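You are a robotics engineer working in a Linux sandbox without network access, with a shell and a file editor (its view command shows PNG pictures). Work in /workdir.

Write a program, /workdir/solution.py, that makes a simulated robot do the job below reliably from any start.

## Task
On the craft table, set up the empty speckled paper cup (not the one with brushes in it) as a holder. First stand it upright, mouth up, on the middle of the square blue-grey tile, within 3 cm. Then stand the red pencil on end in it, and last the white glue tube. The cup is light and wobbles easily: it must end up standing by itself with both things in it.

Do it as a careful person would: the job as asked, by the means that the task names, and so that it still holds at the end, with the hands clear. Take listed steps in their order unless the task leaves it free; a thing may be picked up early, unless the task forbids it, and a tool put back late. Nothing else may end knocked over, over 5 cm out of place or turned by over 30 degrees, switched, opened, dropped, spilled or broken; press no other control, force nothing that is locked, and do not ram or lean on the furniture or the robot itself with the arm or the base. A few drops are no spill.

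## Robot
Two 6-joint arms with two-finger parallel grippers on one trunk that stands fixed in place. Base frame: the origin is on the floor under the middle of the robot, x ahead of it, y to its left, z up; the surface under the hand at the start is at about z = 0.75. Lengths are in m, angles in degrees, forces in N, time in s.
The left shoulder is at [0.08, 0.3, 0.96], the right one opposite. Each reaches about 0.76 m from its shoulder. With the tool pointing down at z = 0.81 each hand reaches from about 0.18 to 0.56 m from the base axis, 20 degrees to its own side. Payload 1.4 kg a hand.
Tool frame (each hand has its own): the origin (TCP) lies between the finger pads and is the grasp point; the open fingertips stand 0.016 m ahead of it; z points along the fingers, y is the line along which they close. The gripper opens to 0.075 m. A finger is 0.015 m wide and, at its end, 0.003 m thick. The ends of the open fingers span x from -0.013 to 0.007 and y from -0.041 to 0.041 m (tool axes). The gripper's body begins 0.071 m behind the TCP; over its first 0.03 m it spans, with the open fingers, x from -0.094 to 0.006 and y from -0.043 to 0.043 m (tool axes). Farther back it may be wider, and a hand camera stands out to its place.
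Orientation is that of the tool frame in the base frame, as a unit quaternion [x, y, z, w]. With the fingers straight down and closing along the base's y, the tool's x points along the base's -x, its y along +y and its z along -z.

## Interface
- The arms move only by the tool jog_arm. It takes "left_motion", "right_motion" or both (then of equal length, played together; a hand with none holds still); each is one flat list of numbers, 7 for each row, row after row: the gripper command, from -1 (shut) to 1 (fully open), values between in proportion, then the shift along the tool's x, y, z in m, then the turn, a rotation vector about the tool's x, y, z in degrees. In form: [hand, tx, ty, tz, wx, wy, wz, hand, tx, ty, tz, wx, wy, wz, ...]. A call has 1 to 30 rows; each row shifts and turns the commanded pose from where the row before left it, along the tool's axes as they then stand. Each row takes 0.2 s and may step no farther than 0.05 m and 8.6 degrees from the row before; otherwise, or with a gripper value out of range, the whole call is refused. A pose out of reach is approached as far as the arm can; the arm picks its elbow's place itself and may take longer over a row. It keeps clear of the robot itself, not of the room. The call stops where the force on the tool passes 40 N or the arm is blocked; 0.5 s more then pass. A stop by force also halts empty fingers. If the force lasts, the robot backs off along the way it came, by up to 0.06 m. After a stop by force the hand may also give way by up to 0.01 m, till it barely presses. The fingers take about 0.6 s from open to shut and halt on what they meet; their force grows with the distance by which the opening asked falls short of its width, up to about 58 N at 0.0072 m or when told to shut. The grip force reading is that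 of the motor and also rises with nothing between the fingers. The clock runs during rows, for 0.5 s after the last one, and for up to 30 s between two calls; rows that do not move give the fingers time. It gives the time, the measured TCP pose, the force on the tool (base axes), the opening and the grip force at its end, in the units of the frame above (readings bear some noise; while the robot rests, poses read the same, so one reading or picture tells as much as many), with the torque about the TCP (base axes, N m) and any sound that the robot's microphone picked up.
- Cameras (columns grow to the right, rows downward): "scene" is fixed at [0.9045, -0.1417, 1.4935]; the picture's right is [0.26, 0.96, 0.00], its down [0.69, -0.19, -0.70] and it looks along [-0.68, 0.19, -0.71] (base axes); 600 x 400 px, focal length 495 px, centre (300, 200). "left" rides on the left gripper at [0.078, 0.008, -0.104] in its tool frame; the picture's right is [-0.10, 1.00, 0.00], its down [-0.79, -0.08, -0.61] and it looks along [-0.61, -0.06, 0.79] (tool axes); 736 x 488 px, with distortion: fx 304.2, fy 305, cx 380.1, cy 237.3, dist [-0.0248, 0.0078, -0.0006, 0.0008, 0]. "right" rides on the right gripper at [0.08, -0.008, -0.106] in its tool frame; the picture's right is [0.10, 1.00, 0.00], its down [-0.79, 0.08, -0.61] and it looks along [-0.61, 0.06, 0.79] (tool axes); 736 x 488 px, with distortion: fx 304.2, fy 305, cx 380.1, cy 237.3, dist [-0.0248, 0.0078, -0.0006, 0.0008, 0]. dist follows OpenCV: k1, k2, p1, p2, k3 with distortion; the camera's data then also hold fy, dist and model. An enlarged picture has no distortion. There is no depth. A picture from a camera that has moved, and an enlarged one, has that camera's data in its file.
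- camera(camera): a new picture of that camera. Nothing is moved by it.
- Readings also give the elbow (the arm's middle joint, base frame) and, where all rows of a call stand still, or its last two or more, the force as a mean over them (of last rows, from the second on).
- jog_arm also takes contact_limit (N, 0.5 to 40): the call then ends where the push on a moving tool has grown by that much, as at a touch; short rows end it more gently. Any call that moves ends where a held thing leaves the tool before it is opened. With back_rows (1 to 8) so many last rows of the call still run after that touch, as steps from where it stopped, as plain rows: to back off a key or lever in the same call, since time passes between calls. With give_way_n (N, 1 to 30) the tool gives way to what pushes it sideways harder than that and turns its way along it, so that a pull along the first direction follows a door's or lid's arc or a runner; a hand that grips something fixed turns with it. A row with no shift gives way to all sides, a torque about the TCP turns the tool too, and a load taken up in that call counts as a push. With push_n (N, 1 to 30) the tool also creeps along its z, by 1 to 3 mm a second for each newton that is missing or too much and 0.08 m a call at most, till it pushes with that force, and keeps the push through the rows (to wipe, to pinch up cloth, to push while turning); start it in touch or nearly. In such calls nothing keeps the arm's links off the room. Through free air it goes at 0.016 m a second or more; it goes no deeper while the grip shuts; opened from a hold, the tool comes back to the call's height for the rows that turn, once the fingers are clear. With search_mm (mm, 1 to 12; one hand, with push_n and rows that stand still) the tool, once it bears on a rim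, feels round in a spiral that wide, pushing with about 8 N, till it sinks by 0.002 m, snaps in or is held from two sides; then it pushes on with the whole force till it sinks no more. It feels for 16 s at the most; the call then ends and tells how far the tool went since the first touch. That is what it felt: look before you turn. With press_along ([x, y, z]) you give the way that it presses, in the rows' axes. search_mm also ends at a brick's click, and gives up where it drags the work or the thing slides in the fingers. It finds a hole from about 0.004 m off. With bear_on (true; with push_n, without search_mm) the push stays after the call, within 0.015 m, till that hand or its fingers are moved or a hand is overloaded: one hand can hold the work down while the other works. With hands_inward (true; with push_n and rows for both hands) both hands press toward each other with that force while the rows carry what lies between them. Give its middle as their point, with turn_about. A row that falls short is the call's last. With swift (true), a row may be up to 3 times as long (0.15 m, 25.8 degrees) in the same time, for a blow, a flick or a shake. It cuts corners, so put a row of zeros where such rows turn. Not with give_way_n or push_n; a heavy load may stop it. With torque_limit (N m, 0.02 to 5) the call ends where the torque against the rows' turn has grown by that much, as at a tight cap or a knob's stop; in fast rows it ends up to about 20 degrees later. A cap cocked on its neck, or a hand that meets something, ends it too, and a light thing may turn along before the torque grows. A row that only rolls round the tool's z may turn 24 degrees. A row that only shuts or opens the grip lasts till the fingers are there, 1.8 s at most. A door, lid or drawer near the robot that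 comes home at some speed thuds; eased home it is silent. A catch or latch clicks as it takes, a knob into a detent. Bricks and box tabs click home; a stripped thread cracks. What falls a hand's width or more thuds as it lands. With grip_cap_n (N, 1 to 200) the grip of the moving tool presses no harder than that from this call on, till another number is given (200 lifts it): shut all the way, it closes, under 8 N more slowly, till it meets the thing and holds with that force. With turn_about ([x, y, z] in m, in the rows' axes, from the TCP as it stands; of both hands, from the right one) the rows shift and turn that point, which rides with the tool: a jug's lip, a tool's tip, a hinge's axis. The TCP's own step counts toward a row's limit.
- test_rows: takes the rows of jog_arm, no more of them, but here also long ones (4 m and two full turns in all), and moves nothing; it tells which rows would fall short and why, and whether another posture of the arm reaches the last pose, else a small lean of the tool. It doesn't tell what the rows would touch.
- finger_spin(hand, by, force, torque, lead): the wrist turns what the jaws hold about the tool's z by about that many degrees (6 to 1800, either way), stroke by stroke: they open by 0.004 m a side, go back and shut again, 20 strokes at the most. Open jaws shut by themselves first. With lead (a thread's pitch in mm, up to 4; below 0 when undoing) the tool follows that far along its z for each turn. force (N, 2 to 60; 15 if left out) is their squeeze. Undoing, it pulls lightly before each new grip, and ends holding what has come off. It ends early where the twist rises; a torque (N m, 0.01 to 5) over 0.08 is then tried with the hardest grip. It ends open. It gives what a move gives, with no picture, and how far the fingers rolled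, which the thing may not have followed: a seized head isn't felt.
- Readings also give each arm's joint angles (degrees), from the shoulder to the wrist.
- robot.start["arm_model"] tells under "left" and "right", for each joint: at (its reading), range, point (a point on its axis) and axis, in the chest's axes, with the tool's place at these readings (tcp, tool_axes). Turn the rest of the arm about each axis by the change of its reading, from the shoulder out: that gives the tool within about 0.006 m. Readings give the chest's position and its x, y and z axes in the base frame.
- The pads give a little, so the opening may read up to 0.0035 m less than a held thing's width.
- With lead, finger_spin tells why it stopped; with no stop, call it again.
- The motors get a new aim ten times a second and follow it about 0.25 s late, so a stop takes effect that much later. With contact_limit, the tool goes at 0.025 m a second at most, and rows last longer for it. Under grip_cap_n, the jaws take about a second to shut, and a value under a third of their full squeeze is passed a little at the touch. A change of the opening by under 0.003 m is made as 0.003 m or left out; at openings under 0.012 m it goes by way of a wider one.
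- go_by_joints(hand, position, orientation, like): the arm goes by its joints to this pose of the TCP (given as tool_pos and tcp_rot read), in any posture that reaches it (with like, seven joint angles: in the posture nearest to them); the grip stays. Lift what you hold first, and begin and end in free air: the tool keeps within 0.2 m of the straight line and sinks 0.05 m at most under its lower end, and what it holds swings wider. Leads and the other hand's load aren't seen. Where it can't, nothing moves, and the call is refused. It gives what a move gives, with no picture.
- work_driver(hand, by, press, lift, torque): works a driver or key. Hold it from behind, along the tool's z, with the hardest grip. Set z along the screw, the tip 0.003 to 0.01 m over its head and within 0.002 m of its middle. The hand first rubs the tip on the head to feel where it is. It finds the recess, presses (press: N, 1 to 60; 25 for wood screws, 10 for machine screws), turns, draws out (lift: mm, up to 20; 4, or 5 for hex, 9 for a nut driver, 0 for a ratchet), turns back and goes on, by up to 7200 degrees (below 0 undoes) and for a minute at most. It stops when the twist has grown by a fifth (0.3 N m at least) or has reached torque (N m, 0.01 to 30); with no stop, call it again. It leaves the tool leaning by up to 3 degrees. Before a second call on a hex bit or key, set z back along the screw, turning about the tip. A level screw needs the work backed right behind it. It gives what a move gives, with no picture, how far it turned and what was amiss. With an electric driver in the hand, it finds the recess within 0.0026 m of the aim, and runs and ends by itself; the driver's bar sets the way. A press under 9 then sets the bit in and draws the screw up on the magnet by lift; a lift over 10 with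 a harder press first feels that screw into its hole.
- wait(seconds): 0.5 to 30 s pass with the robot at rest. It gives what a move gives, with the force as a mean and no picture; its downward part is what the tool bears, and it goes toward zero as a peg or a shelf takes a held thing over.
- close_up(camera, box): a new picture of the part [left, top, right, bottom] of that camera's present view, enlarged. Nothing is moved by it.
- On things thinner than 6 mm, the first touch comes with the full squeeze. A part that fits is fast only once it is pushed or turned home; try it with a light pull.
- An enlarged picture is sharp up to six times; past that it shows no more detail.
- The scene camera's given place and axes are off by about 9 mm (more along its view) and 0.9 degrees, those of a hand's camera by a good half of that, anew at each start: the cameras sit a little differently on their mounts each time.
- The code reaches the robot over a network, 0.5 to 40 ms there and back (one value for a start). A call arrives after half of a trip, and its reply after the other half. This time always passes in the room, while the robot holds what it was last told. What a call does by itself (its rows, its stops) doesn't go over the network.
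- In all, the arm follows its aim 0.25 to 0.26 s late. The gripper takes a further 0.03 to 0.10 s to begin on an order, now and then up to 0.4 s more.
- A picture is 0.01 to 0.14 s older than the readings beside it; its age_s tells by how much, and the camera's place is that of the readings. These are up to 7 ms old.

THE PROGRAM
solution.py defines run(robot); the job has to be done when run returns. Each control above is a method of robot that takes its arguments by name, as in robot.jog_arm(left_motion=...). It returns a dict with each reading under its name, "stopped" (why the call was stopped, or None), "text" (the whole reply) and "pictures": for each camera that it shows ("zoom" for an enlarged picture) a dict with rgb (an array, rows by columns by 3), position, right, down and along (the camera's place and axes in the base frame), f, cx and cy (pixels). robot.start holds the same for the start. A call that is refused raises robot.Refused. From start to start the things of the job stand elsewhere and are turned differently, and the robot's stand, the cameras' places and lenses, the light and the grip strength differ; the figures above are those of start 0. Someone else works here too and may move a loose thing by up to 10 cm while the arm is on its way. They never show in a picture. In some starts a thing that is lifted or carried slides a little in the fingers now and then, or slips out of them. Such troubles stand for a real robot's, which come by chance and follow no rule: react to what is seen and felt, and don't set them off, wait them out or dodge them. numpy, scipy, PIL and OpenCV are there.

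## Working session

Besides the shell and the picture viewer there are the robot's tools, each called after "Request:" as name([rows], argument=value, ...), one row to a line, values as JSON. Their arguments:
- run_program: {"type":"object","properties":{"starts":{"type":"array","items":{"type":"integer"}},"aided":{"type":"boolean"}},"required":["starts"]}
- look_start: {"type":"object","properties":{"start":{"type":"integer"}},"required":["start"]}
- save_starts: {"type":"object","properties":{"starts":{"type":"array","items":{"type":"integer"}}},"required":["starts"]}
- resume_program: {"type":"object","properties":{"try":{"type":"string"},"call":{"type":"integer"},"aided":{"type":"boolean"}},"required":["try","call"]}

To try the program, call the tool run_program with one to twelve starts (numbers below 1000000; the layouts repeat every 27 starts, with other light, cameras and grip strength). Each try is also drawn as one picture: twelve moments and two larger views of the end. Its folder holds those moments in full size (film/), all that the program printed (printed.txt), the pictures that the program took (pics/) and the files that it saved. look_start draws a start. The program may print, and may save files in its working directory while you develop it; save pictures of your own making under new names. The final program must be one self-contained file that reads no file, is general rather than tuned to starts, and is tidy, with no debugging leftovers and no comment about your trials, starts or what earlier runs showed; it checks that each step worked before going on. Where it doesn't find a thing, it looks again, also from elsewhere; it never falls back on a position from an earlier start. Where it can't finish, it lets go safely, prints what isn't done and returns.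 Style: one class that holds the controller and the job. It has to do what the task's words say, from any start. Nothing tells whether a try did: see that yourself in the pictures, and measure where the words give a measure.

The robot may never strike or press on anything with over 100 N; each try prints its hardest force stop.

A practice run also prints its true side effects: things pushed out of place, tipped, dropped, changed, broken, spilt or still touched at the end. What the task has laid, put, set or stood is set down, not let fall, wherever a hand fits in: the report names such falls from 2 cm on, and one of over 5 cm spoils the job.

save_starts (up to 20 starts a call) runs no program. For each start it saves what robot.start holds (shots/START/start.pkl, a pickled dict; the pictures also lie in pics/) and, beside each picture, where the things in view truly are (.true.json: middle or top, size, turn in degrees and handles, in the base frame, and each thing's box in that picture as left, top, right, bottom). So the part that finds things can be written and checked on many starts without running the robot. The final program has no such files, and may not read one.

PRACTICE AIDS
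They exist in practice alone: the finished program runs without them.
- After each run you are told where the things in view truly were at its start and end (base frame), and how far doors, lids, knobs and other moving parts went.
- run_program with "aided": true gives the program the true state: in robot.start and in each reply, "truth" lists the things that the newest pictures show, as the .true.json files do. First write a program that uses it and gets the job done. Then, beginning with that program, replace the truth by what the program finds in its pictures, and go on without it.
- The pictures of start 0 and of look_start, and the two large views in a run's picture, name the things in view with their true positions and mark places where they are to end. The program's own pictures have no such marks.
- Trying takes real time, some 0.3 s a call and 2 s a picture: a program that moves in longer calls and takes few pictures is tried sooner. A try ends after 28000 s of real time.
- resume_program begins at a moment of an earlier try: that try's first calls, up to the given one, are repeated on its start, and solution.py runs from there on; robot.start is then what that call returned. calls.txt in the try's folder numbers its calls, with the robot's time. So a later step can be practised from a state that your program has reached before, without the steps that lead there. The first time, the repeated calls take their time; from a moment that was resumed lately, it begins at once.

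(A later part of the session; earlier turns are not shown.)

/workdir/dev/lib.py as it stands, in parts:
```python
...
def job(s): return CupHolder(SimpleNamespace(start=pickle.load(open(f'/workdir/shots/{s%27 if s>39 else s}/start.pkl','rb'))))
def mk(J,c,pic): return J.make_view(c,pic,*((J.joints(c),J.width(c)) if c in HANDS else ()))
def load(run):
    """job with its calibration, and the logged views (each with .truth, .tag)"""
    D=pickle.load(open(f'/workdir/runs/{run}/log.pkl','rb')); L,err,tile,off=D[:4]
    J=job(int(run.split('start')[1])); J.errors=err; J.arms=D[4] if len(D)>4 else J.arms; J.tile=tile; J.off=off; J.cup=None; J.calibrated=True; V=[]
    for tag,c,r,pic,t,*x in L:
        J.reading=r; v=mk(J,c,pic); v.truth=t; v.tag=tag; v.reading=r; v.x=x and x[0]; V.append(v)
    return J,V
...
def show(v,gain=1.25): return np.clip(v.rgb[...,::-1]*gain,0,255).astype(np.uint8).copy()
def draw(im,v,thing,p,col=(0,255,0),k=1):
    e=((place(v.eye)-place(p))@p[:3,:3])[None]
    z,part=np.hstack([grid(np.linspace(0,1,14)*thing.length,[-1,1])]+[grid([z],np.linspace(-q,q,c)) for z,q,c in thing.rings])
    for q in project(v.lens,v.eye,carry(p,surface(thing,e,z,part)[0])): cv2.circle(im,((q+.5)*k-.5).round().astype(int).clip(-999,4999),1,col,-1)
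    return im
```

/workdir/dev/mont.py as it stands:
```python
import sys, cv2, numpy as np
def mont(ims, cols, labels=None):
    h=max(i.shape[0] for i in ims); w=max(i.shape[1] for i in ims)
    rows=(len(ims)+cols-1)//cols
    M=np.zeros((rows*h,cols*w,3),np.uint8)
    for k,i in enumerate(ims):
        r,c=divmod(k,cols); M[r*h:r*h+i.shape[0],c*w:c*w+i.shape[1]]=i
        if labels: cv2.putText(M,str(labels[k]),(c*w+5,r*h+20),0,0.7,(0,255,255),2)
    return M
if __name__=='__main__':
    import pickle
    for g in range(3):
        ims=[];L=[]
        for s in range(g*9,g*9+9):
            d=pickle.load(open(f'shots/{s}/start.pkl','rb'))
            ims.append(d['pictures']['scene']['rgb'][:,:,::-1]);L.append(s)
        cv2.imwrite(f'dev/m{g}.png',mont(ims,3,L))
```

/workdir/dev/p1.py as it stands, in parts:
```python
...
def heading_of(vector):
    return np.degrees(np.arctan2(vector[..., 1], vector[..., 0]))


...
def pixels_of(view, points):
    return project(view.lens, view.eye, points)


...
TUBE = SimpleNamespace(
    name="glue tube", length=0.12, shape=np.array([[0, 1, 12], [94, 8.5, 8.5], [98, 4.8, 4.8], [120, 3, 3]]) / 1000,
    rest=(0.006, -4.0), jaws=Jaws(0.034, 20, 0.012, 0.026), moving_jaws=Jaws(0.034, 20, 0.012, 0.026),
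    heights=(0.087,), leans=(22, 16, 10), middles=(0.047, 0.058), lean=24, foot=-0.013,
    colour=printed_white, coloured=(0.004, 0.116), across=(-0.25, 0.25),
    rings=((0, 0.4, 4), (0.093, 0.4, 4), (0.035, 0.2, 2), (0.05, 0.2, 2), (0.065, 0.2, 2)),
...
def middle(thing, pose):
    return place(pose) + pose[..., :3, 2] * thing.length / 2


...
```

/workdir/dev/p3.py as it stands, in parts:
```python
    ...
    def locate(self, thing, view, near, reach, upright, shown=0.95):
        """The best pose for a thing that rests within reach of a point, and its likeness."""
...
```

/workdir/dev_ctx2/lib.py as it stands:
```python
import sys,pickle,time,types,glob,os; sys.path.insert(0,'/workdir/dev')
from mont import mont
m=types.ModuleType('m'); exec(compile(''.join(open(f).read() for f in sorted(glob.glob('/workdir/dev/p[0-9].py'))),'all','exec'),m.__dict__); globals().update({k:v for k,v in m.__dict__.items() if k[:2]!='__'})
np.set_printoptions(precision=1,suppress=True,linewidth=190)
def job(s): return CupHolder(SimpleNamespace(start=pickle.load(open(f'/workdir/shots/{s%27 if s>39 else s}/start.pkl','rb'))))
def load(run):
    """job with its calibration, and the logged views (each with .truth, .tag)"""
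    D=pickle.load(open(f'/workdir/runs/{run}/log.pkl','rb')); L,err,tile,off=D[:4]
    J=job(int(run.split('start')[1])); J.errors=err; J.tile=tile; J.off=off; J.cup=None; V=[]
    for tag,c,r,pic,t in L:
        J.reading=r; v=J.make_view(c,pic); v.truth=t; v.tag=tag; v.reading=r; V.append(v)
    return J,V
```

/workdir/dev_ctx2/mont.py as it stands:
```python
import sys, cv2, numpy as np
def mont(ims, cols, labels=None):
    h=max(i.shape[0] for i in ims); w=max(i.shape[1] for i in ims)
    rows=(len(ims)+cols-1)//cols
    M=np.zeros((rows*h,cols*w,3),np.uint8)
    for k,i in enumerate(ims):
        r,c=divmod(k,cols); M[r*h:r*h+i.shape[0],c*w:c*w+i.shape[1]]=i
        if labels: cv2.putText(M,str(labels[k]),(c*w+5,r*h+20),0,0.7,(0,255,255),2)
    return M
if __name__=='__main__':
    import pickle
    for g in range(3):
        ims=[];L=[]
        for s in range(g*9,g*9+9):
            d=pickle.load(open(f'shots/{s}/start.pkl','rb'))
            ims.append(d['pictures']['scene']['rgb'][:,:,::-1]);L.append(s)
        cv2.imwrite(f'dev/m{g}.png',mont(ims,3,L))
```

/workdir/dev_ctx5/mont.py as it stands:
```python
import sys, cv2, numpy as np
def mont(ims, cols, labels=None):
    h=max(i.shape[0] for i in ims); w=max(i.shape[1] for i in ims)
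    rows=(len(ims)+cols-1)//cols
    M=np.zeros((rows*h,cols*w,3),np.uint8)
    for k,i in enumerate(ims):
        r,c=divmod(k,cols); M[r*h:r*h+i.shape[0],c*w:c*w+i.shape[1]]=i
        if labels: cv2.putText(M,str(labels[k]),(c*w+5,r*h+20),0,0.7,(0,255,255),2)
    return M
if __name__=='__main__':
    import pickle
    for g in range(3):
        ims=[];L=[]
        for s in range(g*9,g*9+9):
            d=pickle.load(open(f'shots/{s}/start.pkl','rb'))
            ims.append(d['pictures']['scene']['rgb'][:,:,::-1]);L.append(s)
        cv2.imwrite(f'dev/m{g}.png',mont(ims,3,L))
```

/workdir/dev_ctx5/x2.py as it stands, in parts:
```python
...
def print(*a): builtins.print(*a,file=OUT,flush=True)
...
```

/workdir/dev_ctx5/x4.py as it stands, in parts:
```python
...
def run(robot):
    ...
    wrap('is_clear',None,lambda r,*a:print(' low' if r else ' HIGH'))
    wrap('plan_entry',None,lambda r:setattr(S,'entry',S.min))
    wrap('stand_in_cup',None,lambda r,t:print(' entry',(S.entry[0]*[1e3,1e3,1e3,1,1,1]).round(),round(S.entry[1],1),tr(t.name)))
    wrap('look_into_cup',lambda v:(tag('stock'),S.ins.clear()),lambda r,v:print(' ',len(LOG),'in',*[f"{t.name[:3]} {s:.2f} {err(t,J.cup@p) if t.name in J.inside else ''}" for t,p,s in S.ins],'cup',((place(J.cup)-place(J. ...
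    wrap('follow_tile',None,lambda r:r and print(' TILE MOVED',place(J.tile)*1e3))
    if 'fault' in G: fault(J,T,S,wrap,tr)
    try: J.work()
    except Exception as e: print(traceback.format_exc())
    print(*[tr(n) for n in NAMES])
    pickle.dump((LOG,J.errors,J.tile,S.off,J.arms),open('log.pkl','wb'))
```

```bash
cd /workdir; sed -i "s/    print(\*\[tr(n) for n in NAMES\])/    import resource; print(*[tr(n) for n in NAMES],'MB',resource.getrusage(0).ru_maxrss\/\/1024)/" dev/x4.py; cat dev/p[0-9].py dev/x4.py > solution.py; tail -3 solution.py; rm -rf runs/00[0-9]_* runs/01[0-5]_*
```

```text
    except Exception as e: print(traceback.format_exc())
    import resource; print(*[tr(n) for n in NAMES],'MB',resource.getrusage(0).ru_maxrss//1024)
    pickle.dump((LOG,J.errors,J.tile,S.off,J.arms),open('log.pkl','wb'))
```

Request:
run_program(starts=[245,247,248,251,256,258,259,260,265,267])

```text
start 245: the program ran to its end; ended at 529 s after 249 calls; force stops 0; side effects: none; picture: runs/026_start245/film.png
truly, at the start (base frame, m): paper cup middle [0.602, 0.018, 0.806], turned -90.0 degrees; work tile top [0.354, -0.024, 0.756], turned 174.0 degrees; pencil middle [0.382, 0.124, 0.754], turned 31.0 degrees; glue tube middle [0.441, -0.147, 0.756], turned -86.0 degrees; unpainted heart middle [0.434, 0.3, 0.754], turned -80.0 degrees; mobile phone middle [0.377, -0.349, 0.755], turned -83.0 degrees; unpainted bear middle [0.371, 0.26, 0.754], turned -75.0 degrees; clay cat charm middle [0.46, -0.29, 0.757], turned -90.0 degrees; unpainted bear middle [0.351, 0.33, 0.754], turned -110.0 degrees; yellow swivel ring middle [0.455, -0.267, 0.752], turned to -0.0 degrees (shut -100.0, open 100.0); phone side button middle [0.412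, -0.384, 0.755], slid to -0.0 (shut 0.0, open 0.001); unpainted heart middle [0.449, 0.366, 0.754], turned -125.0 degrees; bear key charm middle [0.446, -0.217, 0.754], turned -90.0 degrees; acrylic clay roller middle [0.41, 0.443, 0.762], turned -87.0 degrees; clay star bead middle [0.462, -0.166, 0.754], turned -91.0 degrees; findings case middle [0.566, -0.289, 0.758], turned -15.0 degrees
truly, at the end (base frame, m): paper cup middle [0.359, -0.023, 0.812], turned -103.0 degrees; work tile top [0.354, -0.024, 0.756], turned 174.0 degrees; pencil middle [0.376, -0.044, 0.845], turned -53.0 degrees; glue tube middle [0.362, -0.02, 0.811], turned -68.0 degrees; unpainted bear middle [0.371, 0.26, 0.754], turned -75.0 degrees; unpainted bear middle [0.351, 0.33, 0.754], turned -110.0 degrees; unpainted heart middle [0.434, 0.3, 0.754], turned -80.0 degrees; mobile phone middle [0.377, -0.349, 0.755], turned -83.0 degrees; clay cat charm middle [0.46, -0.29, 0.757], turned -90.0 degrees; yellow swivel ring middle [0.455, -0.267, 0.752], turned to -0.0 degrees (shut -100.0, open 100.0); phone side button middle [0.412, -0.384, 0.755], slid to -0.0 (shut 0.0, open 0.001); unpainted heart middle [0.449, 0.366, 0.754], turned -125.0 degrees; bear key charm middle [0.446, -0.217, 0.754], turned -90.0 degrees; acrylic clay roller middle [0.41, 0.443, 0.762], turned -87.0 degrees; clay star bead middle [0.462, -0.166, 0.754], turned -91.0 degrees; case snap tab middle [0.57, -0.202, 0.817], turned to -0.0 degrees (shut 0.0, open 25.0)
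truly, parts that move: yellow swivel ring turns from -100 (shut) to 100 (open) degrees: -0 at the start, -0 to -0 on the way, -0 at the end; phone side button slides from 0 (shut) to 1 (open) mm: -0 at the start, -0 to -0 on the way, -0 at the end; blue swivel ring turns from 0 (shut) to 360 (open) degrees: -0 at the start, -0 to -0 on the way, -0 at the end; pliers handle turns from 0 (shut) to 34 (open) degrees: -0 at the start, -0 to -0 on the way, -0 at the end; blue clasp gate turns from 0 (shut) to 28 (open) degrees: -0 at the start, -0 to -0 on the way, -0 at the end; case snap tab turns from 0 (shut) to 25 (open) degrees: -0 at the start, -0 to -0 on the way, -0 at the end; case lid turns from 0 (shut) to 136 (open) degrees: 136.2 at the start, 136.2 to 136.2 on the way, 136.2 at the end; box flap turns from 178 (shut) to 0 (open) degrees: -0 at the start, -0 to -0 on the way, -0 at the end

start 247: the program ran to its end; ended at 467 s after 224 calls; force stops 0; side effects: none; picture: runs/026_start247/film.png
truly, at the start (base frame, m): paper cup middle [0.552, 0.068, 0.806], turned -90.0 degrees; work tile top [0.37, 0.05, 0.756], turned -90.0 degrees; pencil middle [0.481, 0.293, 0.754], turned -10.0 degrees; glue tube middle [0.391, -0.097, 0.756], turned -86.0 degrees; phone side button middle [0.362, -0.334, 0.755], slid to -0.0 (shut 0.0, open 0.001); unpainted heart middle [0.384, 0.35, 0.754], turned -80.0 degrees; clay cat charm middle [0.41, -0.24, 0.757], turned -90.0 degrees; mobile phone middle [0.327, -0.299, 0.755], turned -83.0 degrees; unpainted bear middle [0.321, 0.31, 0.754], turned -75.0 degrees; yellow swivel ring middle [0.405, -0.217, 0.752], turned to -0.0 degrees (shut -100.0, open 100.0); unpainted heart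 middle [0.399, 0.416, 0.754], turned -125.0 degrees; unpainted bear middle [0.301, 0.38, 0.754], turned -110.0 degrees; findings case middle [0.516, -0.239, 0.758], turned -15.0 degrees; jump ring middle [0.523, -0.259, 0.752], turned -30.0 degrees; bear key charm middle [0.396, -0.167, 0.754], turned -90.0 degrees; jump ring middle [0.528, -0.242, 0.752], turned -90.0 degrees
truly, at the end (base frame, m): paper cup middle [0.375, 0.048, 0.812], turned -98.0 degrees; pencil middle [0.398, 0.033, 0.845], turned -43.0 degrees; glue tube middle [0.377, 0.052, 0.811], turned -47.0 degrees; phone side button middle [0.362, -0.334, 0.755], slid to -0.0 (shut 0.0, open 0.001); mobile phone middle [0.327, -0.299, 0.755], turned -83.0 degrees; clay cat charm middle [0.41, -0.24, 0.757], turned -90.0 degrees; unpainted heart middle [0.384, 0.35, 0.754], turned -80.0 degrees; unpainted bear middle [0.321, 0.31, 0.754], turned -75.0 degrees; yellow swivel ring middle [0.405, -0.217, 0.752], turned to -0.0 degrees (shut -100.0, open 100.0); unpainted bear middle [0.301, 0.38, 0.754], turned -110.0 degrees; unpainted heart middle [0.399, 0.416, 0.754], turned -125.0 degrees; bear key charm middle [0.396, -0.167, 0.754], turned -90.0 degrees; findings case middle [0.516, -0.239, 0.758], turned -15.0 degrees; case snap tab middle [0.52, -0.152, 0.817], turned to -0.0 degrees (shut 0.0, open 25.0); jump ring middle [0.523, -0.259, 0.752], turned -30.0 degrees; star key clasp middle [0.35, -0.449, 0.752], turned -90.0 degrees
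truly, parts that move: phone side button slides from 0 (shut) to 1 (open) mm: -0 at the start, -0 to -0 on the way, -0 at the end; yellow swivel ring turns from -100 (shut) to 100 (open) degrees: -0 at the start, -0 to -0 on the way, -0 at the end; blue clasp gate turns from 0 (shut) to 28 (open) degrees: -0 at the start, -0 to -0 on the way, -0 at the end; blue swivel ring turns from 0 (shut) to 360 (open) degrees: -0 at the start, -0 to -0 on the way, -0 at the end; case snap tab turns from 0 (shut) to 25 (open) degrees: -0 at the start, -0 to -0 on the way, -0 at the end; case lid turns from 0 (shut) to 136 (open) degrees: 136.2 at the start, 136.2 to 136.2 on the way, 136.2 at the end; box flap turns from 178 (shut) to 0 (open) degrees: -0 at the start, -0 to -0 on the way, -0 at the end; pliers handle turns from 0 (shut) to 34 (open) degrees: -0 at the start, -0 to -0 on the way, -0 at the end

start 248: the program ran to its end; ended at 495 s after 228 calls; force stops 0; side effects: none; picture: runs/026_start248/film.png
truly, at the start (base frame, m): paper cup middle [0.602, 0.018, 0.806], turned -90.0 degrees; work tile top [0.362, -0.014, 0.756], turned -82.0 degrees; pencil middle [0.555, 0.244, 0.754], turned 100.0 degrees; glue tube middle [0.441, -0.147, 0.756], turned -86.0 degrees; mobile phone middle [0.377, -0.349, 0.755], turned -83.0 degrees; clay cat charm middle [0.46, -0.29, 0.757], turned -90.0 degrees; unpainted heart middle [0.434, 0.3, 0.754], turned -80.0 degrees; unpainted bear middle [0.371, 0.26, 0.754], turned -75.0 degrees; unpainted bear middle [0.351, 0.33, 0.754], turned -110.0 degrees; yellow swivel ring middle [0.455, -0.267, 0.752], turned to -0.0 degrees (shut -100.0, open 100.0); phone side button middle [0.412,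 -0.384, 0.755], slid to -0.0 (shut 0.0, open 0.001); unpainted heart middle [0.449, 0.366, 0.754], turned -125.0 degrees; bear key charm middle [0.446, -0.217, 0.754], turned -90.0 degrees; acrylic clay roller middle [0.41, 0.443, 0.762], turned -87.0 degrees; clay star bead middle [0.462, -0.166, 0.754], turned -91.0 degrees; case snap tab middle [0.57, -0.202, 0.817], turned to -0.0 degrees (shut 0.0, open 25.0)
truly, at the end (base frame, m): paper cup middle [0.362, -0.018, 0.812], turned -100.0 degrees; work tile top [0.362, -0.014, 0.756], turned -82.0 degrees; pencil middle [0.381, -0.038, 0.845], turned 124.0 degrees; glue tube middle [0.363, -0.012, 0.811], turned -54.0 degrees; unpainted bear middle [0.371, 0.26, 0.754], turned -75.0 degrees; unpainted bear middle [0.351, 0.33, 0.754], turned -110.0 degrees; mobile phone middle [0.377, -0.349, 0.755], turned -83.0 degrees; unpainted heart middle [0.434, 0.3, 0.754], turned -80.0 degrees; clay cat charm middle [0.46, -0.29, 0.757], turned -90.0 degrees; yellow swivel ring middle [0.455, -0.267, 0.752], turned to -0.0 degrees (shut -100.0, open 100.0); phone side button middle [0.412, -0.384, 0.755], slid to -0.0 (shut 0.0, open 0.001); unpainted heart middle [0.449, 0.366, 0.754], turned -125.0 degrees; bear key charm middle [0.446, -0.217, 0.754], turned -90.0 degrees; acrylic clay roller middle [0.41, 0.443, 0.762], turned -87.0 degrees; clay star bead middle [0.462, -0.166, 0.754], turned -91.0 degrees; case snap tab middle [0.57, -0.202, 0.817], turned to -0.0 degrees (shut 0.0, open 25.0)
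truly, parts that move: yellow swivel ring turns from -100 (shut) to 100 (open) degrees: -0 at the start, -0 to -0 on the way, -0 at the end; phone side button slides from 0 (shut) to 1 (open) mm: -0 at the start, -0 to -0 on the way, -0 at the end; case snap tab turns from 0 (shut) to 25 (open) degrees: -0 at the start, -0 to -0 on the way, -0 at the end; blue clasp gate turns from 0 (shut) to 28 (open) degrees: -0 at the start, -0 to -0 on the way, -0 at the end; blue swivel ring turns from 0 (shut) to 360 (open) degrees: -0 at the start, -0 to -0 on the way, -0 at the end; case lid turns from 0 (shut) to 136 (open) degrees: 136.2 at the start, 136.2 to 136.2 on the way, 136.2 at the end; box flap turns from 178 (shut) to 0 (open) degrees: -0 at the start, -0 to -0 on the way, -0 at the end; pliers handle turns from 0 (shut) to 34 (open) degrees: -0 at the start, -0 to -0 on the way, -0 at the end

start 251: the program ran to its end; ended at 603 s after 282 calls; force stops 0; side effects: star bead was pushed out of place; picture: runs/026_start251/film.png
truly, at the start (base frame, m): paper cup middle [0.602, 0.018, 0.806], turned -90.0 degrees; work tile top [0.381, 0.009, 0.756], turned -95.0 degrees; pencil middle [0.54, 0.17, 0.754], turned 167.0 degrees; glue tube middle [0.441, -0.147, 0.756], turned -86.0 degrees; unpainted heart middle [0.434, 0.3, 0.754], turned -80.0 degrees; mobile phone middle [0.377, -0.349, 0.755], turned -83.0 degrees; unpainted bear middle [0.371, 0.26, 0.754], turned -75.0 degrees; clay cat charm middle [0.46, -0.29, 0.757], turned -90.0 degrees; unpainted bear middle [0.351, 0.33, 0.754], turned -110.0 degrees; yellow swivel ring middle [0.455, -0.267, 0.752], turned to -0.0 degrees (shut -100.0, open 100.0); phone side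 button middle [0.412, -0.384, 0.755], slid to -0.0 (shut 0.0, open 0.001); unpainted heart middle [0.449, 0.366, 0.754], turned -125.0 degrees; bear key charm middle [0.446, -0.217, 0.754], turned -90.0 degrees; acrylic clay roller middle [0.41, 0.443, 0.762], turned -87.0 degrees; clay star bead middle [0.462, -0.166, 0.754], turned -91.0 degrees; case snap tab middle [0.57, -0.202, 0.817], turned to -0.0 degrees (shut 0.0, open 25.0)
truly, at the end (base frame, m): paper cup middle [0.386, 0.007, 0.812], turned -99.0 degrees; work tile top [0.381, 0.009, 0.756], turned -95.0 degrees; pencil middle [0.405, -0.012, 0.845], turned -43.0 degrees; glue tube middle [0.388, 0.011, 0.811], turned -67.0 degrees; unpainted bear middle [0.371, 0.26, 0.754], turned -75.0 degrees; unpainted bear middle [0.351, 0.33, 0.754], turned -110.0 degrees; mobile phone middle [0.377, -0.349, 0.755], turned -83.0 degrees; unpainted heart middle [0.434, 0.3, 0.754], turned -80.0 degrees; clay cat charm middle [0.46, -0.29, 0.757], turned -90.0 degrees; yellow swivel ring middle [0.455, -0.267, 0.752], turned to -0.0 degrees (shut -100.0, open 100.0); phone side button middle [0.412, -0.384, 0.755], slid to -0.0 (shut 0.0, open 0.001); unpainted heart middle [0.449, 0.366, 0.754], turned -125.0 degrees; bear key charm middle [0.446, -0.217, 0.754], turned -90.0 degrees; acrylic clay roller middle [0.41, 0.443, 0.762], turned -87.0 degrees; case snap tab middle [0.57, -0.202, 0.817], turned to -0.0 degrees (shut 0.0, open 25.0); findings case middle [0.566, -0.289, 0.758], turned -15.0 degrees
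truly, parts that move: yellow swivel ring turns from -100 (shut) to 100 (open) degrees: -0 at the start, -0 to -0 on the way, -0 at the end; phone side button slides from 0 (shut) to 1 (open) mm: -0 at the start, -0 to -0 on the way, -0 at the end; case snap tab turns from 0 (shut) to 25 (open) degrees: -0 at the start, -0 to -0 on the way, -0 at the end; blue clasp gate turns from 0 (shut) to 28 (open) degrees: -0 at the start, -0 to -0 on the way, -0 at the end; blue swivel ring turns from 0 (shut) to 360 (open) degrees: -0 at the start, -0 to -0 on the way, -0 at the end; case lid turns from 0 (shut) to 136 (open) degrees: 136.2 at the start, 136.2 to 136.2 on the way, 136.2 at the end; box flap turns from 178 (shut) to 0 (open) degrees: -0 at the start, -0 to -0 on the way, -0 at the end; pliers handle turns from 0 (shut) to 34 (open) degrees: -0 at the start, -0 to -0 on the way, -0 at the end

start 256: the program ran to its end; ended at 426 s after 213 calls; force stops 0; side effects: none; picture: runs/026_start256/film.png
truly, at the start (base frame, m): paper cup middle [0.602, -0.032, 0.806], turned -90.0 degrees; work tile top [0.414, -0.004, 0.756], turned 92.0 degrees; pencil middle [0.451, 0.127, 0.754], turned 7.0 degrees; glue tube middle [0.441, -0.197, 0.756], turned -86.0 degrees; unpainted bear middle [0.351, 0.28, 0.754], turned -110.0 degrees; unpainted heart middle [0.449, 0.316, 0.754], turned -125.0 degrees; bear key charm middle [0.446, -0.267, 0.754], turned -90.0 degrees; yellow swivel ring middle [0.455, -0.317, 0.752], turned to -0.0 degrees (shut -100.0, open 100.0); unpainted heart middle [0.434, 0.25, 0.754], turned -80.0 degrees; clay cat charm middle [0.46, -0.34, 0.757], turned -90.0 degrees; acrylic clay roller middle [0.41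, 0.393, 0.762], turned -87.0 degrees; unpainted bear middle [0.371, 0.21, 0.754], turned -75.0 degrees; mobile phone middle [0.377, -0.399, 0.755], turned -83.0 degrees; clay star bead middle [0.462, -0.216, 0.754], turned -91.0 degrees; glue cap middle [0.492, -0.194, 0.759], turned -86.0 degrees; case snap tab middle [0.57, -0.252, 0.817], turned to -0.0 degrees (shut 0.0, open 25.0)
truly, at the end (base frame, m): paper cup middle [0.417, -0.006, 0.812], turned -95.0 degrees; work tile top [0.414, -0.004, 0.756], turned 92.0 degrees; pencil middle [0.438, -0.025, 0.846], turned -56.0 degrees; glue tube middle [0.427, 0.003, 0.814], turned -59.0 degrees; unpainted bear middle [0.351, 0.28, 0.754], turned -110.0 degrees; unpainted heart middle [0.449, 0.316, 0.754], turned -125.0 degrees; unpainted heart middle [0.434, 0.25, 0.754], turned -80.0 degrees; bear key charm middle [0.446, -0.267, 0.754], turned -90.0 degrees; acrylic clay roller middle [0.41, 0.393, 0.762], turned -87.0 degrees; yellow swivel ring middle [0.455, -0.317, 0.752], turned to -0.0 degrees (shut -100.0, open 100.0); clay cat charm middle [0.46, -0.34, 0.757], turned -90.0 degrees; unpainted bear middle [0.371, 0.21, 0.754], turned -75.0 degrees; mobile phone middle [0.377, -0.399, 0.755], turned -83.0 degrees; clay star bead middle [0.462, -0.216, 0.754], turned -91.0 degrees; case snap tab middle [0.57, -0.252, 0.817], turned to -0.0 degrees (shut 0.0, open 25.0); star key clasp middle [0.461, -0.152, 0.752], turned -90.0 degrees
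truly, parts that move: yellow swivel ring turns from -100 (shut) to 100 (open) degrees: -0 at the start, -0 to -0 on the way, -0 at the end; case snap tab turns from 0 (shut) to 25 (open) degrees: -0 at the start, -0 to -0 on the way, -0 at the end; blue clasp gate turns from 0 (shut) to 28 (open) degrees: -0 at the start, -0 to -0 on the way, -0 at the end; blue swivel ring turns from 0 (shut) to 360 (open) degrees: -0 at the start, -0 to -0 on the way, -0 at the end; case lid turns from 0 (shut) to 136 (open) degrees: 136.2 at the start, 136.2 to 136.2 on the way, 136.2 at the end; box flap turns from 178 (shut) to 0 (open) degrees: -0 at the start, -0 to -0 on the way, -0 at the end; pliers handle turns from 0 (shut) to 34 (open) degrees: -0 at the start, -0 to -0 on the way, -0 at the end; chain link turns from -100 (shut) to 100 (open) degrees: -0.1 at the start, -0.1 to -0.1 on the way, -0.1 at the end

start 258: the program ran to its end; ended at 562 s after 265 calls; force stops 0; side effects: none; picture: runs/026_start258/film.png
truly, at the start (base frame, m): paper cup middle [0.652, 0.018, 0.806], turned -90.0 degrees; work tile top [0.427, 0.014, 0.756], turned 2.0 degrees; pencil middle [0.539, 0.144, 0.754], turned 12.0 degrees; glue tube middle [0.491, -0.147, 0.756], turned -86.0 degrees; unpainted bear middle [0.401, 0.33, 0.754], turned -110.0 degrees; unpainted bear middle [0.421, 0.26, 0.754], turned -75.0 degrees; mobile phone middle [0.427, -0.349, 0.755], turned -83.0 degrees; unpainted heart middle [0.484, 0.3, 0.754], turned -80.0 degrees; clay cat charm middle [0.51, -0.29, 0.757], turned -90.0 degrees; yellow swivel ring middle [0.505, -0.267, 0.752], turned to -0.0 degrees (shut -100.0, open 100.0); unpainted heart middle [0.499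, 0.366, 0.754], turned -125.0 degrees; bear key charm middle [0.496, -0.217, 0.754], turned -90.0 degrees; acrylic clay roller middle [0.46, 0.443, 0.762], turned -87.0 degrees; clay star bead middle [0.512, -0.166, 0.754], turned -91.0 degrees; star key clasp middle [0.45, -0.499, 0.752], turned -90.0 degrees; glue cap middle [0.542, -0.144, 0.759], turned -86.0 degrees
truly, at the end (base frame, m): paper cup middle [0.429, 0.014, 0.812], turned -98.0 degrees; work tile top [0.427, 0.014, 0.756], turned 2.0 degrees; pencil middle [0.443, -0.009, 0.845], turned 119.0 degrees; glue tube middle [0.431, 0.021, 0.812], turned -58.0 degrees; unpainted bear middle [0.401, 0.33, 0.754], turned -110.0 degrees; unpainted bear middle [0.421, 0.26, 0.754], turned -75.0 degrees; mobile phone middle [0.427, -0.349, 0.755], turned -83.0 degrees; unpainted heart middle [0.484, 0.3, 0.754], turned -80.0 degrees; clay cat charm middle [0.51, -0.29, 0.757], turned -90.0 degrees; yellow swivel ring middle [0.505, -0.267, 0.752], turned to -0.0 degrees (shut -100.0, open 100.0); bear key charm middle [0.496, -0.217, 0.754], turned -90.0 degrees; unpainted heart middle [0.499, 0.366, 0.754], turned -125.0 degrees; acrylic clay roller middle [0.46, 0.443, 0.762], turned -87.0 degrees; clay star bead middle [0.512, -0.166, 0.754], turned -91.0 degrees; case snap tab middle [0.62, -0.202, 0.817], turned to -0.0 degrees (shut 0.0, open 25.0); star key clasp middle [0.45, -0.499, 0.752], turned -90.0 degrees
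truly, parts that move: yellow swivel ring turns from -100 (shut) to 100 (open) degrees: -0 at the start, -0 to -0 on the way, -0 at the end; blue clasp gate turns from 0 (shut) to 28 (open) degrees: -0 at the start, -0 to -0 on the way, -0 at the end; blue swivel ring turns from 0 (shut) to 360 (open) degrees: -0 at the start, -0 to -0 on the way, -0 at the end; case snap tab turns from 0 (shut) to 25 (open) degrees: -0 at the start, -0 to -0 on the way, -0 at the end; box flap turns from 178 (shut) to 0 (open) degrees: -0 at the start, -0 to -0 on the way, -0 at the end; pliers handle turns from 0 (shut) to 34 (open) degrees: -0 at the start, -0 to -0 on the way, -0 at the end; case lid turns from 0 (shut) to 136 (open) degrees: 136.2 at the start, 136.2 to 136.2 on the way, 136.2 at the end; pink swivel ring turns from 0 (shut) to 360 (open) degrees: -0 at the start, -0 to -0 on the way, -0 at the end

start 259: the program ran to its end; ended at 1758 s after 683 calls; force stops 0; side effects: none; picture: runs/026_start259/film.png
truly, at the start (base frame, m): paper cup middle [0.602, -0.032, 0.806], turned -90.0 degrees; work tile top [0.359, -0.05, 0.756], turned -95.0 degrees; pencil middle [0.509, 0.197, 0.754], turned 4.0 degrees; glue tube middle [0.441, -0.197, 0.756], turned -86.0 degrees; unpainted bear middle [0.351, 0.28, 0.754], turned -110.0 degrees; unpainted heart middle [0.449, 0.316, 0.754], turned -125.0 degrees; bear key charm middle [0.446, -0.267, 0.754], turned -90.0 degrees; yellow swivel ring middle [0.455, -0.317, 0.752], turned to -0.0 degrees (shut -100.0, open 100.0); unpainted heart middle [0.434, 0.25, 0.754], turned -80.0 degrees; clay cat charm middle [0.46, -0.34, 0.757], turned -90.0 degrees; acrylic clay roller middle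 [0.41, 0.393, 0.762], turned -87.0 degrees; unpainted bear middle [0.371, 0.21, 0.754], turned -75.0 degrees; mobile phone middle [0.377, -0.399, 0.755], turned -83.0 degrees; clay star bead middle [0.462, -0.216, 0.754], turned -91.0 degrees; glue cap middle [0.492, -0.194, 0.759], turned -86.0 degrees; case snap tab middle [0.57, -0.252, 0.817], turned to -0.0 degrees (shut 0.0, open 25.0)
truly, at the end (base frame, m): paper cup middle [0.363, -0.05, 0.812], turned -104.0 degrees; work tile top [0.359, -0.05, 0.756], turned -95.0 degrees; pencil middle [0.38, -0.071, 0.845], turned -54.0 degrees; glue tube middle [0.346, -0.262, 0.756], turned -38.0 degrees; unpainted bear middle [0.351, 0.28, 0.754], turned -110.0 degrees; glue cap middle [0.314, -0.301, 0.759], turned -38.0 degrees; unpainted heart middle [0.449, 0.316, 0.754], turned -125.0 degrees; bear key charm middle [0.446, -0.267, 0.754], turned -90.0 degrees; unpainted heart middle [0.434, 0.25, 0.754], turned -80.0 degrees; acrylic clay roller middle [0.41, 0.393, 0.762], turned -87.0 degrees; yellow swivel ring middle [0.455, -0.317, 0.752], turned to -0.0 degrees (shut -100.0, open 100.0); clay cat charm middle [0.46, -0.34, 0.757], turned -90.0 degrees; unpainted bear middle [0.371, 0.21, 0.754], turned -75.0 degrees; mobile phone middle [0.377, -0.399, 0.755], turned -83.0 degrees; clay star bead middle [0.462, -0.216, 0.754], turned -91.0 degrees; case snap tab middle [0.57, -0.252, 0.817], turned to -0.0 degrees (shut 0.0, open 25.0)
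truly, parts that move: yellow swivel ring turns from -100 (shut) to 100 (open) degrees: -0 at the start, -0 to -0 on the way, -0 at the end; case snap tab turns from 0 (shut) to 25 (open) degrees: -0 at the start, -0 to -0 on the way, -0 at the end; blue clasp gate turns from 0 (shut) to 28 (open) degrees: -0 at the start, -0 to -0 on the way, -0 at the end; blue swivel ring turns from 0 (shut) to 360 (open) degrees: -0 at the start, -0 to -0 on the way, -0 at the end; case lid turns from 0 (shut) to 136 (open) degrees: 136.2 at the start, 136.2 to 136.2 on the way, 136.2 at the end; chain link turns from -100 (shut) to 100 (open) degrees: -0 at the start, -0 to -0 on the way, 0 at the end; box flap turns from 178 (shut) to 0 (open) degrees: -0 at the start, -0 to -0 on the way, -0 at the end; pliers handle turns from 0 (shut) to 34 (open) degrees: -0 at the start, -0 to -0 on the way, -0 at the end

start 260: the program ran to its end; ended at 427 s after 203 calls; force stops 0; side effects: none; picture: runs/026_start260/film.png
truly, at the start (base frame, m): paper cup middle [0.602, 0.018, 0.806], turned -90.0 degrees; work tile top [0.42, 0.0, 0.756], turned -90.0 degrees; pencil middle [0.328, 0.176, 0.754], turned -89.0 degrees; glue tube middle [0.441, -0.147, 0.756], turned -86.0 degrees; unpainted heart middle [0.434, 0.3, 0.754], turned -80.0 degrees; unpainted bear middle [0.371, 0.26, 0.754], turned -75.0 degrees; mobile phone middle [0.377, -0.349, 0.755], turned -83.0 degrees; clay cat charm middle [0.46, -0.29, 0.757], turned -90.0 degrees; unpainted bear middle [0.351, 0.33, 0.754], turned -110.0 degrees; yellow swivel ring middle [0.455, -0.267, 0.752], turned to -0.0 degrees (shut -100.0, open 100.0); phone side button middle [0.412, -0.384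, 0.755], slid to -0.0 (shut 0.0, open 0.001); unpainted heart middle [0.449, 0.366, 0.754], turned -125.0 degrees; bear key charm middle [0.446, -0.217, 0.754], turned -90.0 degrees; acrylic clay roller middle [0.41, 0.443, 0.762], turned -87.0 degrees; clay star bead middle [0.462, -0.166, 0.754], turned -91.0 degrees; case snap tab middle [0.57, -0.202, 0.817], turned to -0.0 degrees (shut 0.0, open 25.0)
truly, at the end (base frame, m): paper cup middle [0.427, -0.001, 0.812], turned -92.0 degrees; work tile top [0.42, 0.0, 0.756], turned -90.0 degrees; pencil middle [0.448, -0.018, 0.845], turned -37.0 degrees; glue tube middle [0.43, 0.001, 0.811], turned -53.0 degrees; unpainted bear middle [0.371, 0.26, 0.754], turned -75.0 degrees; unpainted bear middle [0.351, 0.33, 0.754], turned -110.0 degrees; mobile phone middle [0.377, -0.349, 0.755], turned -83.0 degrees; unpainted heart middle [0.434, 0.3, 0.754], turned -80.0 degrees; clay cat charm middle [0.46, -0.29, 0.757], turned -90.0 degrees; yellow swivel ring middle [0.455, -0.267, 0.752], turned to -0.0 degrees (shut -100.0, open 100.0); unpainted heart middle [0.449, 0.366, 0.754], turned -125.0 degrees; bear key charm middle [0.446, -0.217, 0.754], turned -90.0 degrees; acrylic clay roller middle [0.41, 0.443, 0.762], turned -87.0 degrees; clay star bead middle [0.462, -0.166, 0.754], turned -91.0 degrees; case snap tab middle [0.57, -0.202, 0.817], turned to -0.0 degrees (shut 0.0, open 25.0); findings case middle [0.566, -0.289, 0.758], turned -15.0 degrees
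truly, parts that move: yellow swivel ring turns from -100 (shut) to 100 (open) degrees: -0 at the start, -0 to -0 on the way, -0 at the end; phone side button slides from 0 (shut) to 1 (open) mm: -0 at the start, -0 to -0 on the way, -0 at the end; case snap tab turns from 0 (shut) to 25 (open) degrees: -0 at the start, -0 to -0 on the way, -0 at the end; blue clasp gate turns from 0 (shut) to 28 (open) degrees: -0 at the start, -0 to -0 on the way, -0 at the end; blue swivel ring turns from 0 (shut) to 360 (open) degrees: -0 at the start, -0 to -0 on the way, -0 at the end; case lid turns from 0 (shut) to 136 (open) degrees: 136.2 at the start, 136.2 to 136.2 on the way, 136.2 at the end; box flap turns from 178 (shut) to 0 (open) degrees: -0 at the start, -0 to -0 on the way, -0 at the end; pliers handle turns from 0 (shut) to 34 (open) degrees: -0 at the start, -0 to -0 on the way, -0 at the end

start 265: the program ran to its end; ended at 534 s after 249 calls; force stops 0; side effects: none; picture: runs/026_start265/film.png
truly, at the start (base frame, m): paper cup middle [0.652, -0.032, 0.806], turned -90.0 degrees; work tile top [0.426, -0.015, 0.756], turned -43.0 degrees; pencil middle [0.616, 0.147, 0.754], turned 9.0 degrees; glue tube middle [0.491, -0.197, 0.756], turned -86.0 degrees; unpainted bear middle [0.401, 0.28, 0.754], turned -110.0 degrees; unpainted bear middle [0.421, 0.21, 0.754], turned -75.0 degrees; acrylic clay roller middle [0.46, 0.393, 0.762], turned -87.0 degrees; mobile phone middle [0.427, -0.399, 0.755], turned -83.0 degrees; unpainted heart middle [0.484, 0.25, 0.754], turned -80.0 degrees; bear key charm middle [0.496, -0.267, 0.754], turned -90.0 degrees; unpainted heart middle [0.499, 0.316, 0.754], turned -125.0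 degrees; yellow swivel ring middle [0.505, -0.317, 0.752], turned to -0.0 degrees (shut -100.0, open 100.0); clay cat charm middle [0.51, -0.34, 0.757], turned -90.0 degrees; clay star bead middle [0.512, -0.216, 0.754], turned -91.0 degrees; glue cap middle [0.542, -0.194, 0.759], turned -86.0 degrees; star key clasp middle [0.511, -0.152, 0.752], turned -90.0 degrees
truly, at the end (base frame, m): paper cup middle [0.421, -0.016, 0.812], turned -121.0 degrees; work tile top [0.426, -0.015, 0.756], turned -43.0 degrees; pencil middle [0.433, -0.04, 0.845], turned 113.0 degrees; glue tube middle [0.423, -0.012, 0.811], turned -59.0 degrees; unpainted bear middle [0.401, 0.28, 0.754], turned -110.0 degrees; unpainted bear middle [0.421, 0.21, 0.754], turned -75.0 degrees; acrylic clay roller middle [0.46, 0.393, 0.762], turned -87.0 degrees; mobile phone middle [0.427, -0.399, 0.755], turned -83.0 degrees; unpainted heart middle [0.484, 0.25, 0.754], turned -80.0 degrees; bear key charm middle [0.496, -0.267, 0.754], turned -90.0 degrees; unpainted heart middle [0.499, 0.316, 0.754], turned -125.0 degrees; yellow swivel ring middle [0.505, -0.317, 0.752], turned to -0.0 degrees (shut -100.0, open 100.0); clay cat charm middle [0.51, -0.34, 0.757], turned -90.0 degrees; clay star bead middle [0.512, -0.216, 0.754], turned -91.0 degrees; star key clasp middle [0.511, -0.152, 0.752], turned -90.0 degrees; case snap tab middle [0.62, -0.252, 0.817], turned to -0.0 degrees (shut 0.0, open 25.0)
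truly, parts that move: yellow swivel ring turns from -100 (shut) to 100 (open) degrees: -0 at the start, -0 to -0 on the way, -0 at the end; blue clasp gate turns from 0 (shut) to 28 (open) degrees: -0 at the start, -0 to -0 on the way, -0 at the end; blue swivel ring turns from 0 (shut) to 360 (open) degrees: -0 at the start, -0 to -0 on the way, -0 at the end; case snap tab turns from 0 (shut) to 25 (open) degrees: -0 at the start, -0 to -0 on the way, -0 at the end; case lid turns from 0 (shut) to 136 (open) degrees: 136.2 at the start, 136.2 to 136.2 on the way, 136.2 at the end; box flap turns from 178 (shut) to 0 (open) degrees: -0 at the start, -0 to -0 on the way, -0 at the end; pliers handle turns from 0 (shut) to 34 (open) degrees: -0 at the start, -0 to -0 on the way, -0 at the end; chain link turns from -100 (shut) to 100 (open) degrees: -0 at the start, -0 to -0 on the way, -0 at the end

start 267: the program ran to its end; ended at 495 s after 223 calls; force stops 0; side effects: none; picture: runs/026_start267/film.png
truly, at the start (base frame, m): paper cup middle [0.602, -0.032, 0.806], turned -90.0 degrees; work tile top [0.401, -0.05, 0.756], turned 101.0 degrees; pencil middle [0.443, 0.155, 0.754], turned 175.0 degrees; glue tube middle [0.441, -0.197, 0.756], turned -86.0 degrees; unpainted bear middle [0.351, 0.28, 0.754], turned -110.0 degrees; unpainted heart middle [0.449, 0.316, 0.754], turned -125.0 degrees; bear key charm middle [0.446, -0.267, 0.754], turned -90.0 degrees; yellow swivel ring middle [0.455, -0.317, 0.752], turned to -0.0 degrees (shut -100.0, open 100.0); unpainted heart middle [0.434, 0.25, 0.754], turned -80.0 degrees; clay cat charm middle [0.46, -0.34, 0.757], turned -90.0 degrees; acrylic clay roller middle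 [0.41, 0.393, 0.762], turned -87.0 degrees; unpainted bear middle [0.371, 0.21, 0.754], turned -75.0 degrees; mobile phone middle [0.377, -0.399, 0.755], turned -83.0 degrees; clay star bead middle [0.462, -0.216, 0.754], turned -91.0 degrees; glue cap middle [0.492, -0.194, 0.759], turned -86.0 degrees; case snap tab middle [0.57, -0.252, 0.817], turned to -0.0 degrees (shut 0.0, open 25.0)
truly, at the end (base frame, m): paper cup middle [0.405, -0.05, 0.812], turned -98.0 degrees; work tile top [0.401, -0.05, 0.756], turned 101.0 degrees; pencil middle [0.425, -0.069, 0.845], turned 126.0 degrees; glue tube middle [0.412, -0.045, 0.813], turned -58.0 degrees; unpainted bear middle [0.351, 0.28, 0.754], turned -110.0 degrees; unpainted heart middle [0.449, 0.316, 0.754], turned -125.0 degrees; unpainted heart middle [0.434, 0.25, 0.754], turned -80.0 degrees; bear key charm middle [0.446, -0.267, 0.754], turned -90.0 degrees; acrylic clay roller middle [0.41, 0.393, 0.762], turned -87.0 degrees; yellow swivel ring middle [0.455, -0.317, 0.752], turned to -0.0 degrees (shut -100.0, open 100.0); clay cat charm middle [0.46, -0.34, 0.757], turned -90.0 degrees; unpainted bear middle [0.371, 0.21, 0.754], turned -75.0 degrees; mobile phone middle [0.377, -0.399, 0.755], turned -83.0 degrees; clay star bead middle [0.462, -0.216, 0.754], turned -91.0 degrees; case snap tab middle [0.57, -0.252, 0.817], turned to -0.0 degrees (shut 0.0, open 25.0); star key clasp middle [0.461, -0.152, 0.752], turned -90.0 degrees
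truly, parts that move: yellow swivel ring turns from -100 (shut) to 100 (open) degrees: -0 at the start, -0 to -0 on the way, -0 at the end; case snap tab turns from 0 (shut) to 25 (open) degrees: -0 at the start, -0 to -0 on the way, -0 at the end; blue clasp gate turns from 0 (shut) to 28 (open) degrees: -0 at the start, -0 to -0 on the way, -0 at the end; blue swivel ring turns from 0 (shut) to 360 (open) degrees: -0 at the start, -0 to -0 on the way, -0 at the end; case lid turns from 0 (shut) to 136 (open) degrees: 136.2 at the start, 136.2 to 136.2 on the way, 136.2 at the end; box flap turns from 178 (shut) to 0 (open) degrees: -0 at the start, -0 to -0 on the way, -0 at the end; pliers handle turns from 0 (shut) to 34 (open) degrees: -0 at the start, -0 to -0 on the way, -0 at the end; chain link turns from -100 (shut) to 100 (open) degrees: -0.1 at the start, -0.1 to -0.1 on the way, -0.1 at the end
```

```bash
cd /workdir; for s in 251 259; do echo == $s; sed -n '/found glu/,$p' runs/026_start$s/out.txt | grep -v "found pap" | head -32 | sed -E 's/ +/ /g; s/\. / /g; s/the right arm did not get where it was sent//; s/; the commanded.*//' | tr '\n' '|'; echo; done; grep -h -o "MB.*" runs/026_*/out.txt | tr '\n' ' '; grep -c Trouble runs/026_*/out.txt | tr '\n' ' '
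```

```text
== 251
41 found glu 0.53 [ 442 -149 756] | plan r 17.6 [-11 0 45.] [97 0 26.] [ 362 -209 756.] 54.0| again glu 0.64 [-3 0 0.]| again glu 0.62 [-1 1 0.]| took 0.0195 | low|45 found glu 0.60 [ 367 -208 756] | plan r 5.7 [-10 0 91.] [ 96 0 -28.]| again glu 0.72 [-2 0 0.]| again glu 0.73 [-0 1 0.]| took 0.0164 |Trouble:  (stopped in row 8 (right hand): the held thing left the tool| 52 in pen 0.83 glu 0.27 cup [ 6 -2 -0.]|54 found glu 0.56 [ 424 -178 756] | plan r 9.5 [-11 0 90.] [ 98 0 -17.]| again glu 0.73 [-2 1 0.]| again glu 0.73 [ 0 -0 0.]| took 0.0164 | 59 grip 0.48 [-1 0 0 -0 1 0 1.] | again pap 0.47 [-3 1 3.]| entry [-15 -7 15 -7 58 -0.] 4.2 | 63 in pen 0.73 glu 0.71 cup [ 5 -2 -0.]|Done: the cup stands on the tile with the pencil and the glue tube in it.| MB 280|
== 259
35 found glu 0.53 [ 443 -198 756] | plan r 14.1 [-11 0 48.] [100 0 0.] [ 383 -218 756.] 44.0| again glu 0.64 [0 0 0.]| again glu 0.65 [-0 0 0.]| took 0.0198 | low|39 found glu 0.54 [ 382 -220 756] | plan r 5.2 [-10 0 92.] [ 93 0 -37.]| again glu 0.64 [1 1 0.]| again glu 0.65 [-0 0 0.]| took 0.0166 |Trouble:  (stopped in row 7 (right hand): the held thing left the tool| 46 in pen 0.84 glu 0.25 cup [ 4 -0 -0.]|Trouble: the glue tube is nowhere to be seen.| 59 in pen 0.83 glu 0.25 cup [ 4 -0 -0.]|Trouble: the glue tube is nowhere to be seen.| 71 in pen 0.83 glu 0.27 cup [ 4 -0 -0.]|Trouble: the glue tube is nowhere to be seen.| 83 in pen 0.84 glu 0.28 cup [ 4 -0 -0.]|Trouble: the glue tube is nowhere to be seen.| 95 in pen 0.83 glu 0.26 cup [ 4 0 -0.]|Trouble: the glue tube is nowhere to be seen.| 107 in pen 0.83 glu 0.25 cup [ 4 -0 -0.]|Trouble: the glue tube is nowhere to be seen.| 119 in pen 0.83 glu 0.25 cup [ 4 -0 -0.]|Trouble: the glue tube is nowhere to be seen.| 131 in pen 0.83 glu 0.25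 cup [ 4 -0 -0.]|Trouble: the glue tube is nowhere to be seen.| 143 in pen 0.83 glu 0.26 cup [ 4 -0 -0.]|Trouble: the glue tube is nowhere to be seen.| 155 in pen 0.82 glu 0.28 cup [ 5 -0 -0.]|Trouble: the glue tube is nowhere to be seen.|
MB 278 MB 275 MB 269 MB 280 MB 270 MB 282 MB 416 MB 266 MB 281 MB 280 runs/026_start245/out.txt:1 runs/026_start247/out.txt:1 runs/026_start248/out.txt:1 runs/026_start251/out.txt:1 runs/026_start256/out.txt:0 runs/026_start258/out.txt:1 runs/026_start259/out.txt:12 runs/026_start260/out.txt:0 runs/026_start265/out.txt:1 runs/026_start267/out.txt:1 
```

```bash
cd /workdir; for s in 251 259; do grep -B5 -A1 "left the tool" runs/026_start$s/trace.txt | grep -v wait | cut -c1-75; done; grep -h Trouble runs/026_start{245,247,248,258,265,267}/out.txt | cut -c1-110; cat > dev/t46.py <<'E'
from lib import *
D=pickle.load(open('/workdir/runs/026_start259/log.pkl','rb')); L=D[0]
J=job(259); J.errors=D[1]; J.tile=D[2]; J.off=D[3]; J.arms=D[4]; J.calibrated=True
ims=[]
for i in range(43,56):
    if L[i][1]=='scene': continue
    J.reading=L[i][2]; v=mk(J,L[i][1],L[i][3]); near=np.array([.346,-.262,.756])
    px=pixels_of(v,near)
    if not(0<px[0]<736 and 0<px[1]<400): continue
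    p,s=J.locate(TUBE,v,near,.02,False); q,s2=J.locate(TUBE,v,near,.3,False)
    print(i,L[i][1],px,f'{s:.2f}',middle(TUBE,p)*1e3,heading_of(p[:3,2]).round(),f'{s2:.2f}',middle(TUBE,q)*1e3,heading_of(q[:3,2]).round())
    if L[i][1]=='right' and len(ims)<3:
        x,y=px.astype(int); im=cv2.copyMakeBorder(draw(show(v),v,TUBE,p),150,150,150,150,0); ims.append(im[y:y+300,x:x+300])
cv2.imwrite('dev/m0.png',np.hstack(ims))
E
python dev/t46.py
```

```text
212 47 pre 448.7 r 5 [ 377 -186  777] 0.0164 [0.1, 0.9, -2.0]     
213 47 pre 450.0 r 4 [ 381 -184  796] 0.0164 [-0.4, 0.9, -3.2]     
214 47 held 453.4 l 14 [ 285  103 1056] 0.0138 [2.5, -0.5, 1.9]     
218 48 held 458.9 r 29 [ 386 -178  935] 0.0 [-0.7, 0.2, -0.2]    stopped in
219 48 held 460.3 r 3 [ 386 -179  935] 0.0341 [-0.9, -0.6, -0.7]     
181 41 pre 384.2 r 3 [ 405 -198  770] 0.0166 [-1.3, -0.4, 4.8]     
182 41 pre 385.7 r 5 [ 401 -199  777] 0.0166 [-1.7, -1.4, 0.0]     
183 41 pre 387.1 r 4 [ 404 -199  797] 0.0166 [0.3, 0.7, -3.1]     
184 41 held 390.9 l 16 [ 273   58 1054] 0.0139 [2.0, -2.0, 2.2]     
187 42 held 395.8 r 28 [ 403 -199  947] 0.0 [-1.0, -0.6, -0.3]    stopped i
188 42 held 397.1 r 3 [ 404 -199  947] 0.034 [-0.2, -0.1, 0.0]     
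Trouble: the right arm did not get where it was sent (stopped in row 4 (right hand): the held thing left the t
Trouble: the pencil is no longer where it was.
Trouble: the right arm did not get where it was sent (stopped in row 14 (right hand): the held thing left the 
Trouble: the pencil is no longer where it was.
Trouble: the paper cup is no longer where it was.
Trouble: the pencil is no longer where it was.
43 left [398.1 217.9] 0.43 [ 310.2 -317.   756. ] -101.0 0.43 [ 310.1 -317.4  756. ] -101.0
44 left [215.4  53.3] 0.35 [ 349.2 -257.5  756. ] -130.0 0.37 [ 361.6 -349.5  756. ] 14.0
46 right [406.1  49.6] 0.29 [ 357.4 -255.7  756. ] 55.0 0.37 [ 635.1 -175.4  756. ] -100.0
47 left [275.6 348.8] 0.00 [ 346. -262.  756.] 0.0 0.30 [523.5 -92.7 756. ] 100.0
49 left [201.8 327.4] 0.00 [ 346. -262.  756.] 0.0 0.35 [ 269.7 -118.7  756. ] 49.0
50 left [446.8 271.7] 0.23 [ 402.5 -219.1  756. ] 25.0 0.35 [ 631.5 -187.2  756. ] -92.0
51 left [ 89.9 364.7] 0.00 [ 346. -262.  756.] 0.0 0.34 [404.3 -47.3 762. ] 81.0
53 left [118.9 374.9] 0.00 [ 346. -262.  756.] 0.0 0.27 [289.1 101.4 756. ] -93.0
54 right [469.7 172.2] 0.35 [ 347.6 -268.2  756. ] -130.0 0.35 [ 286.8 -231.1  756. ] -86.0
```

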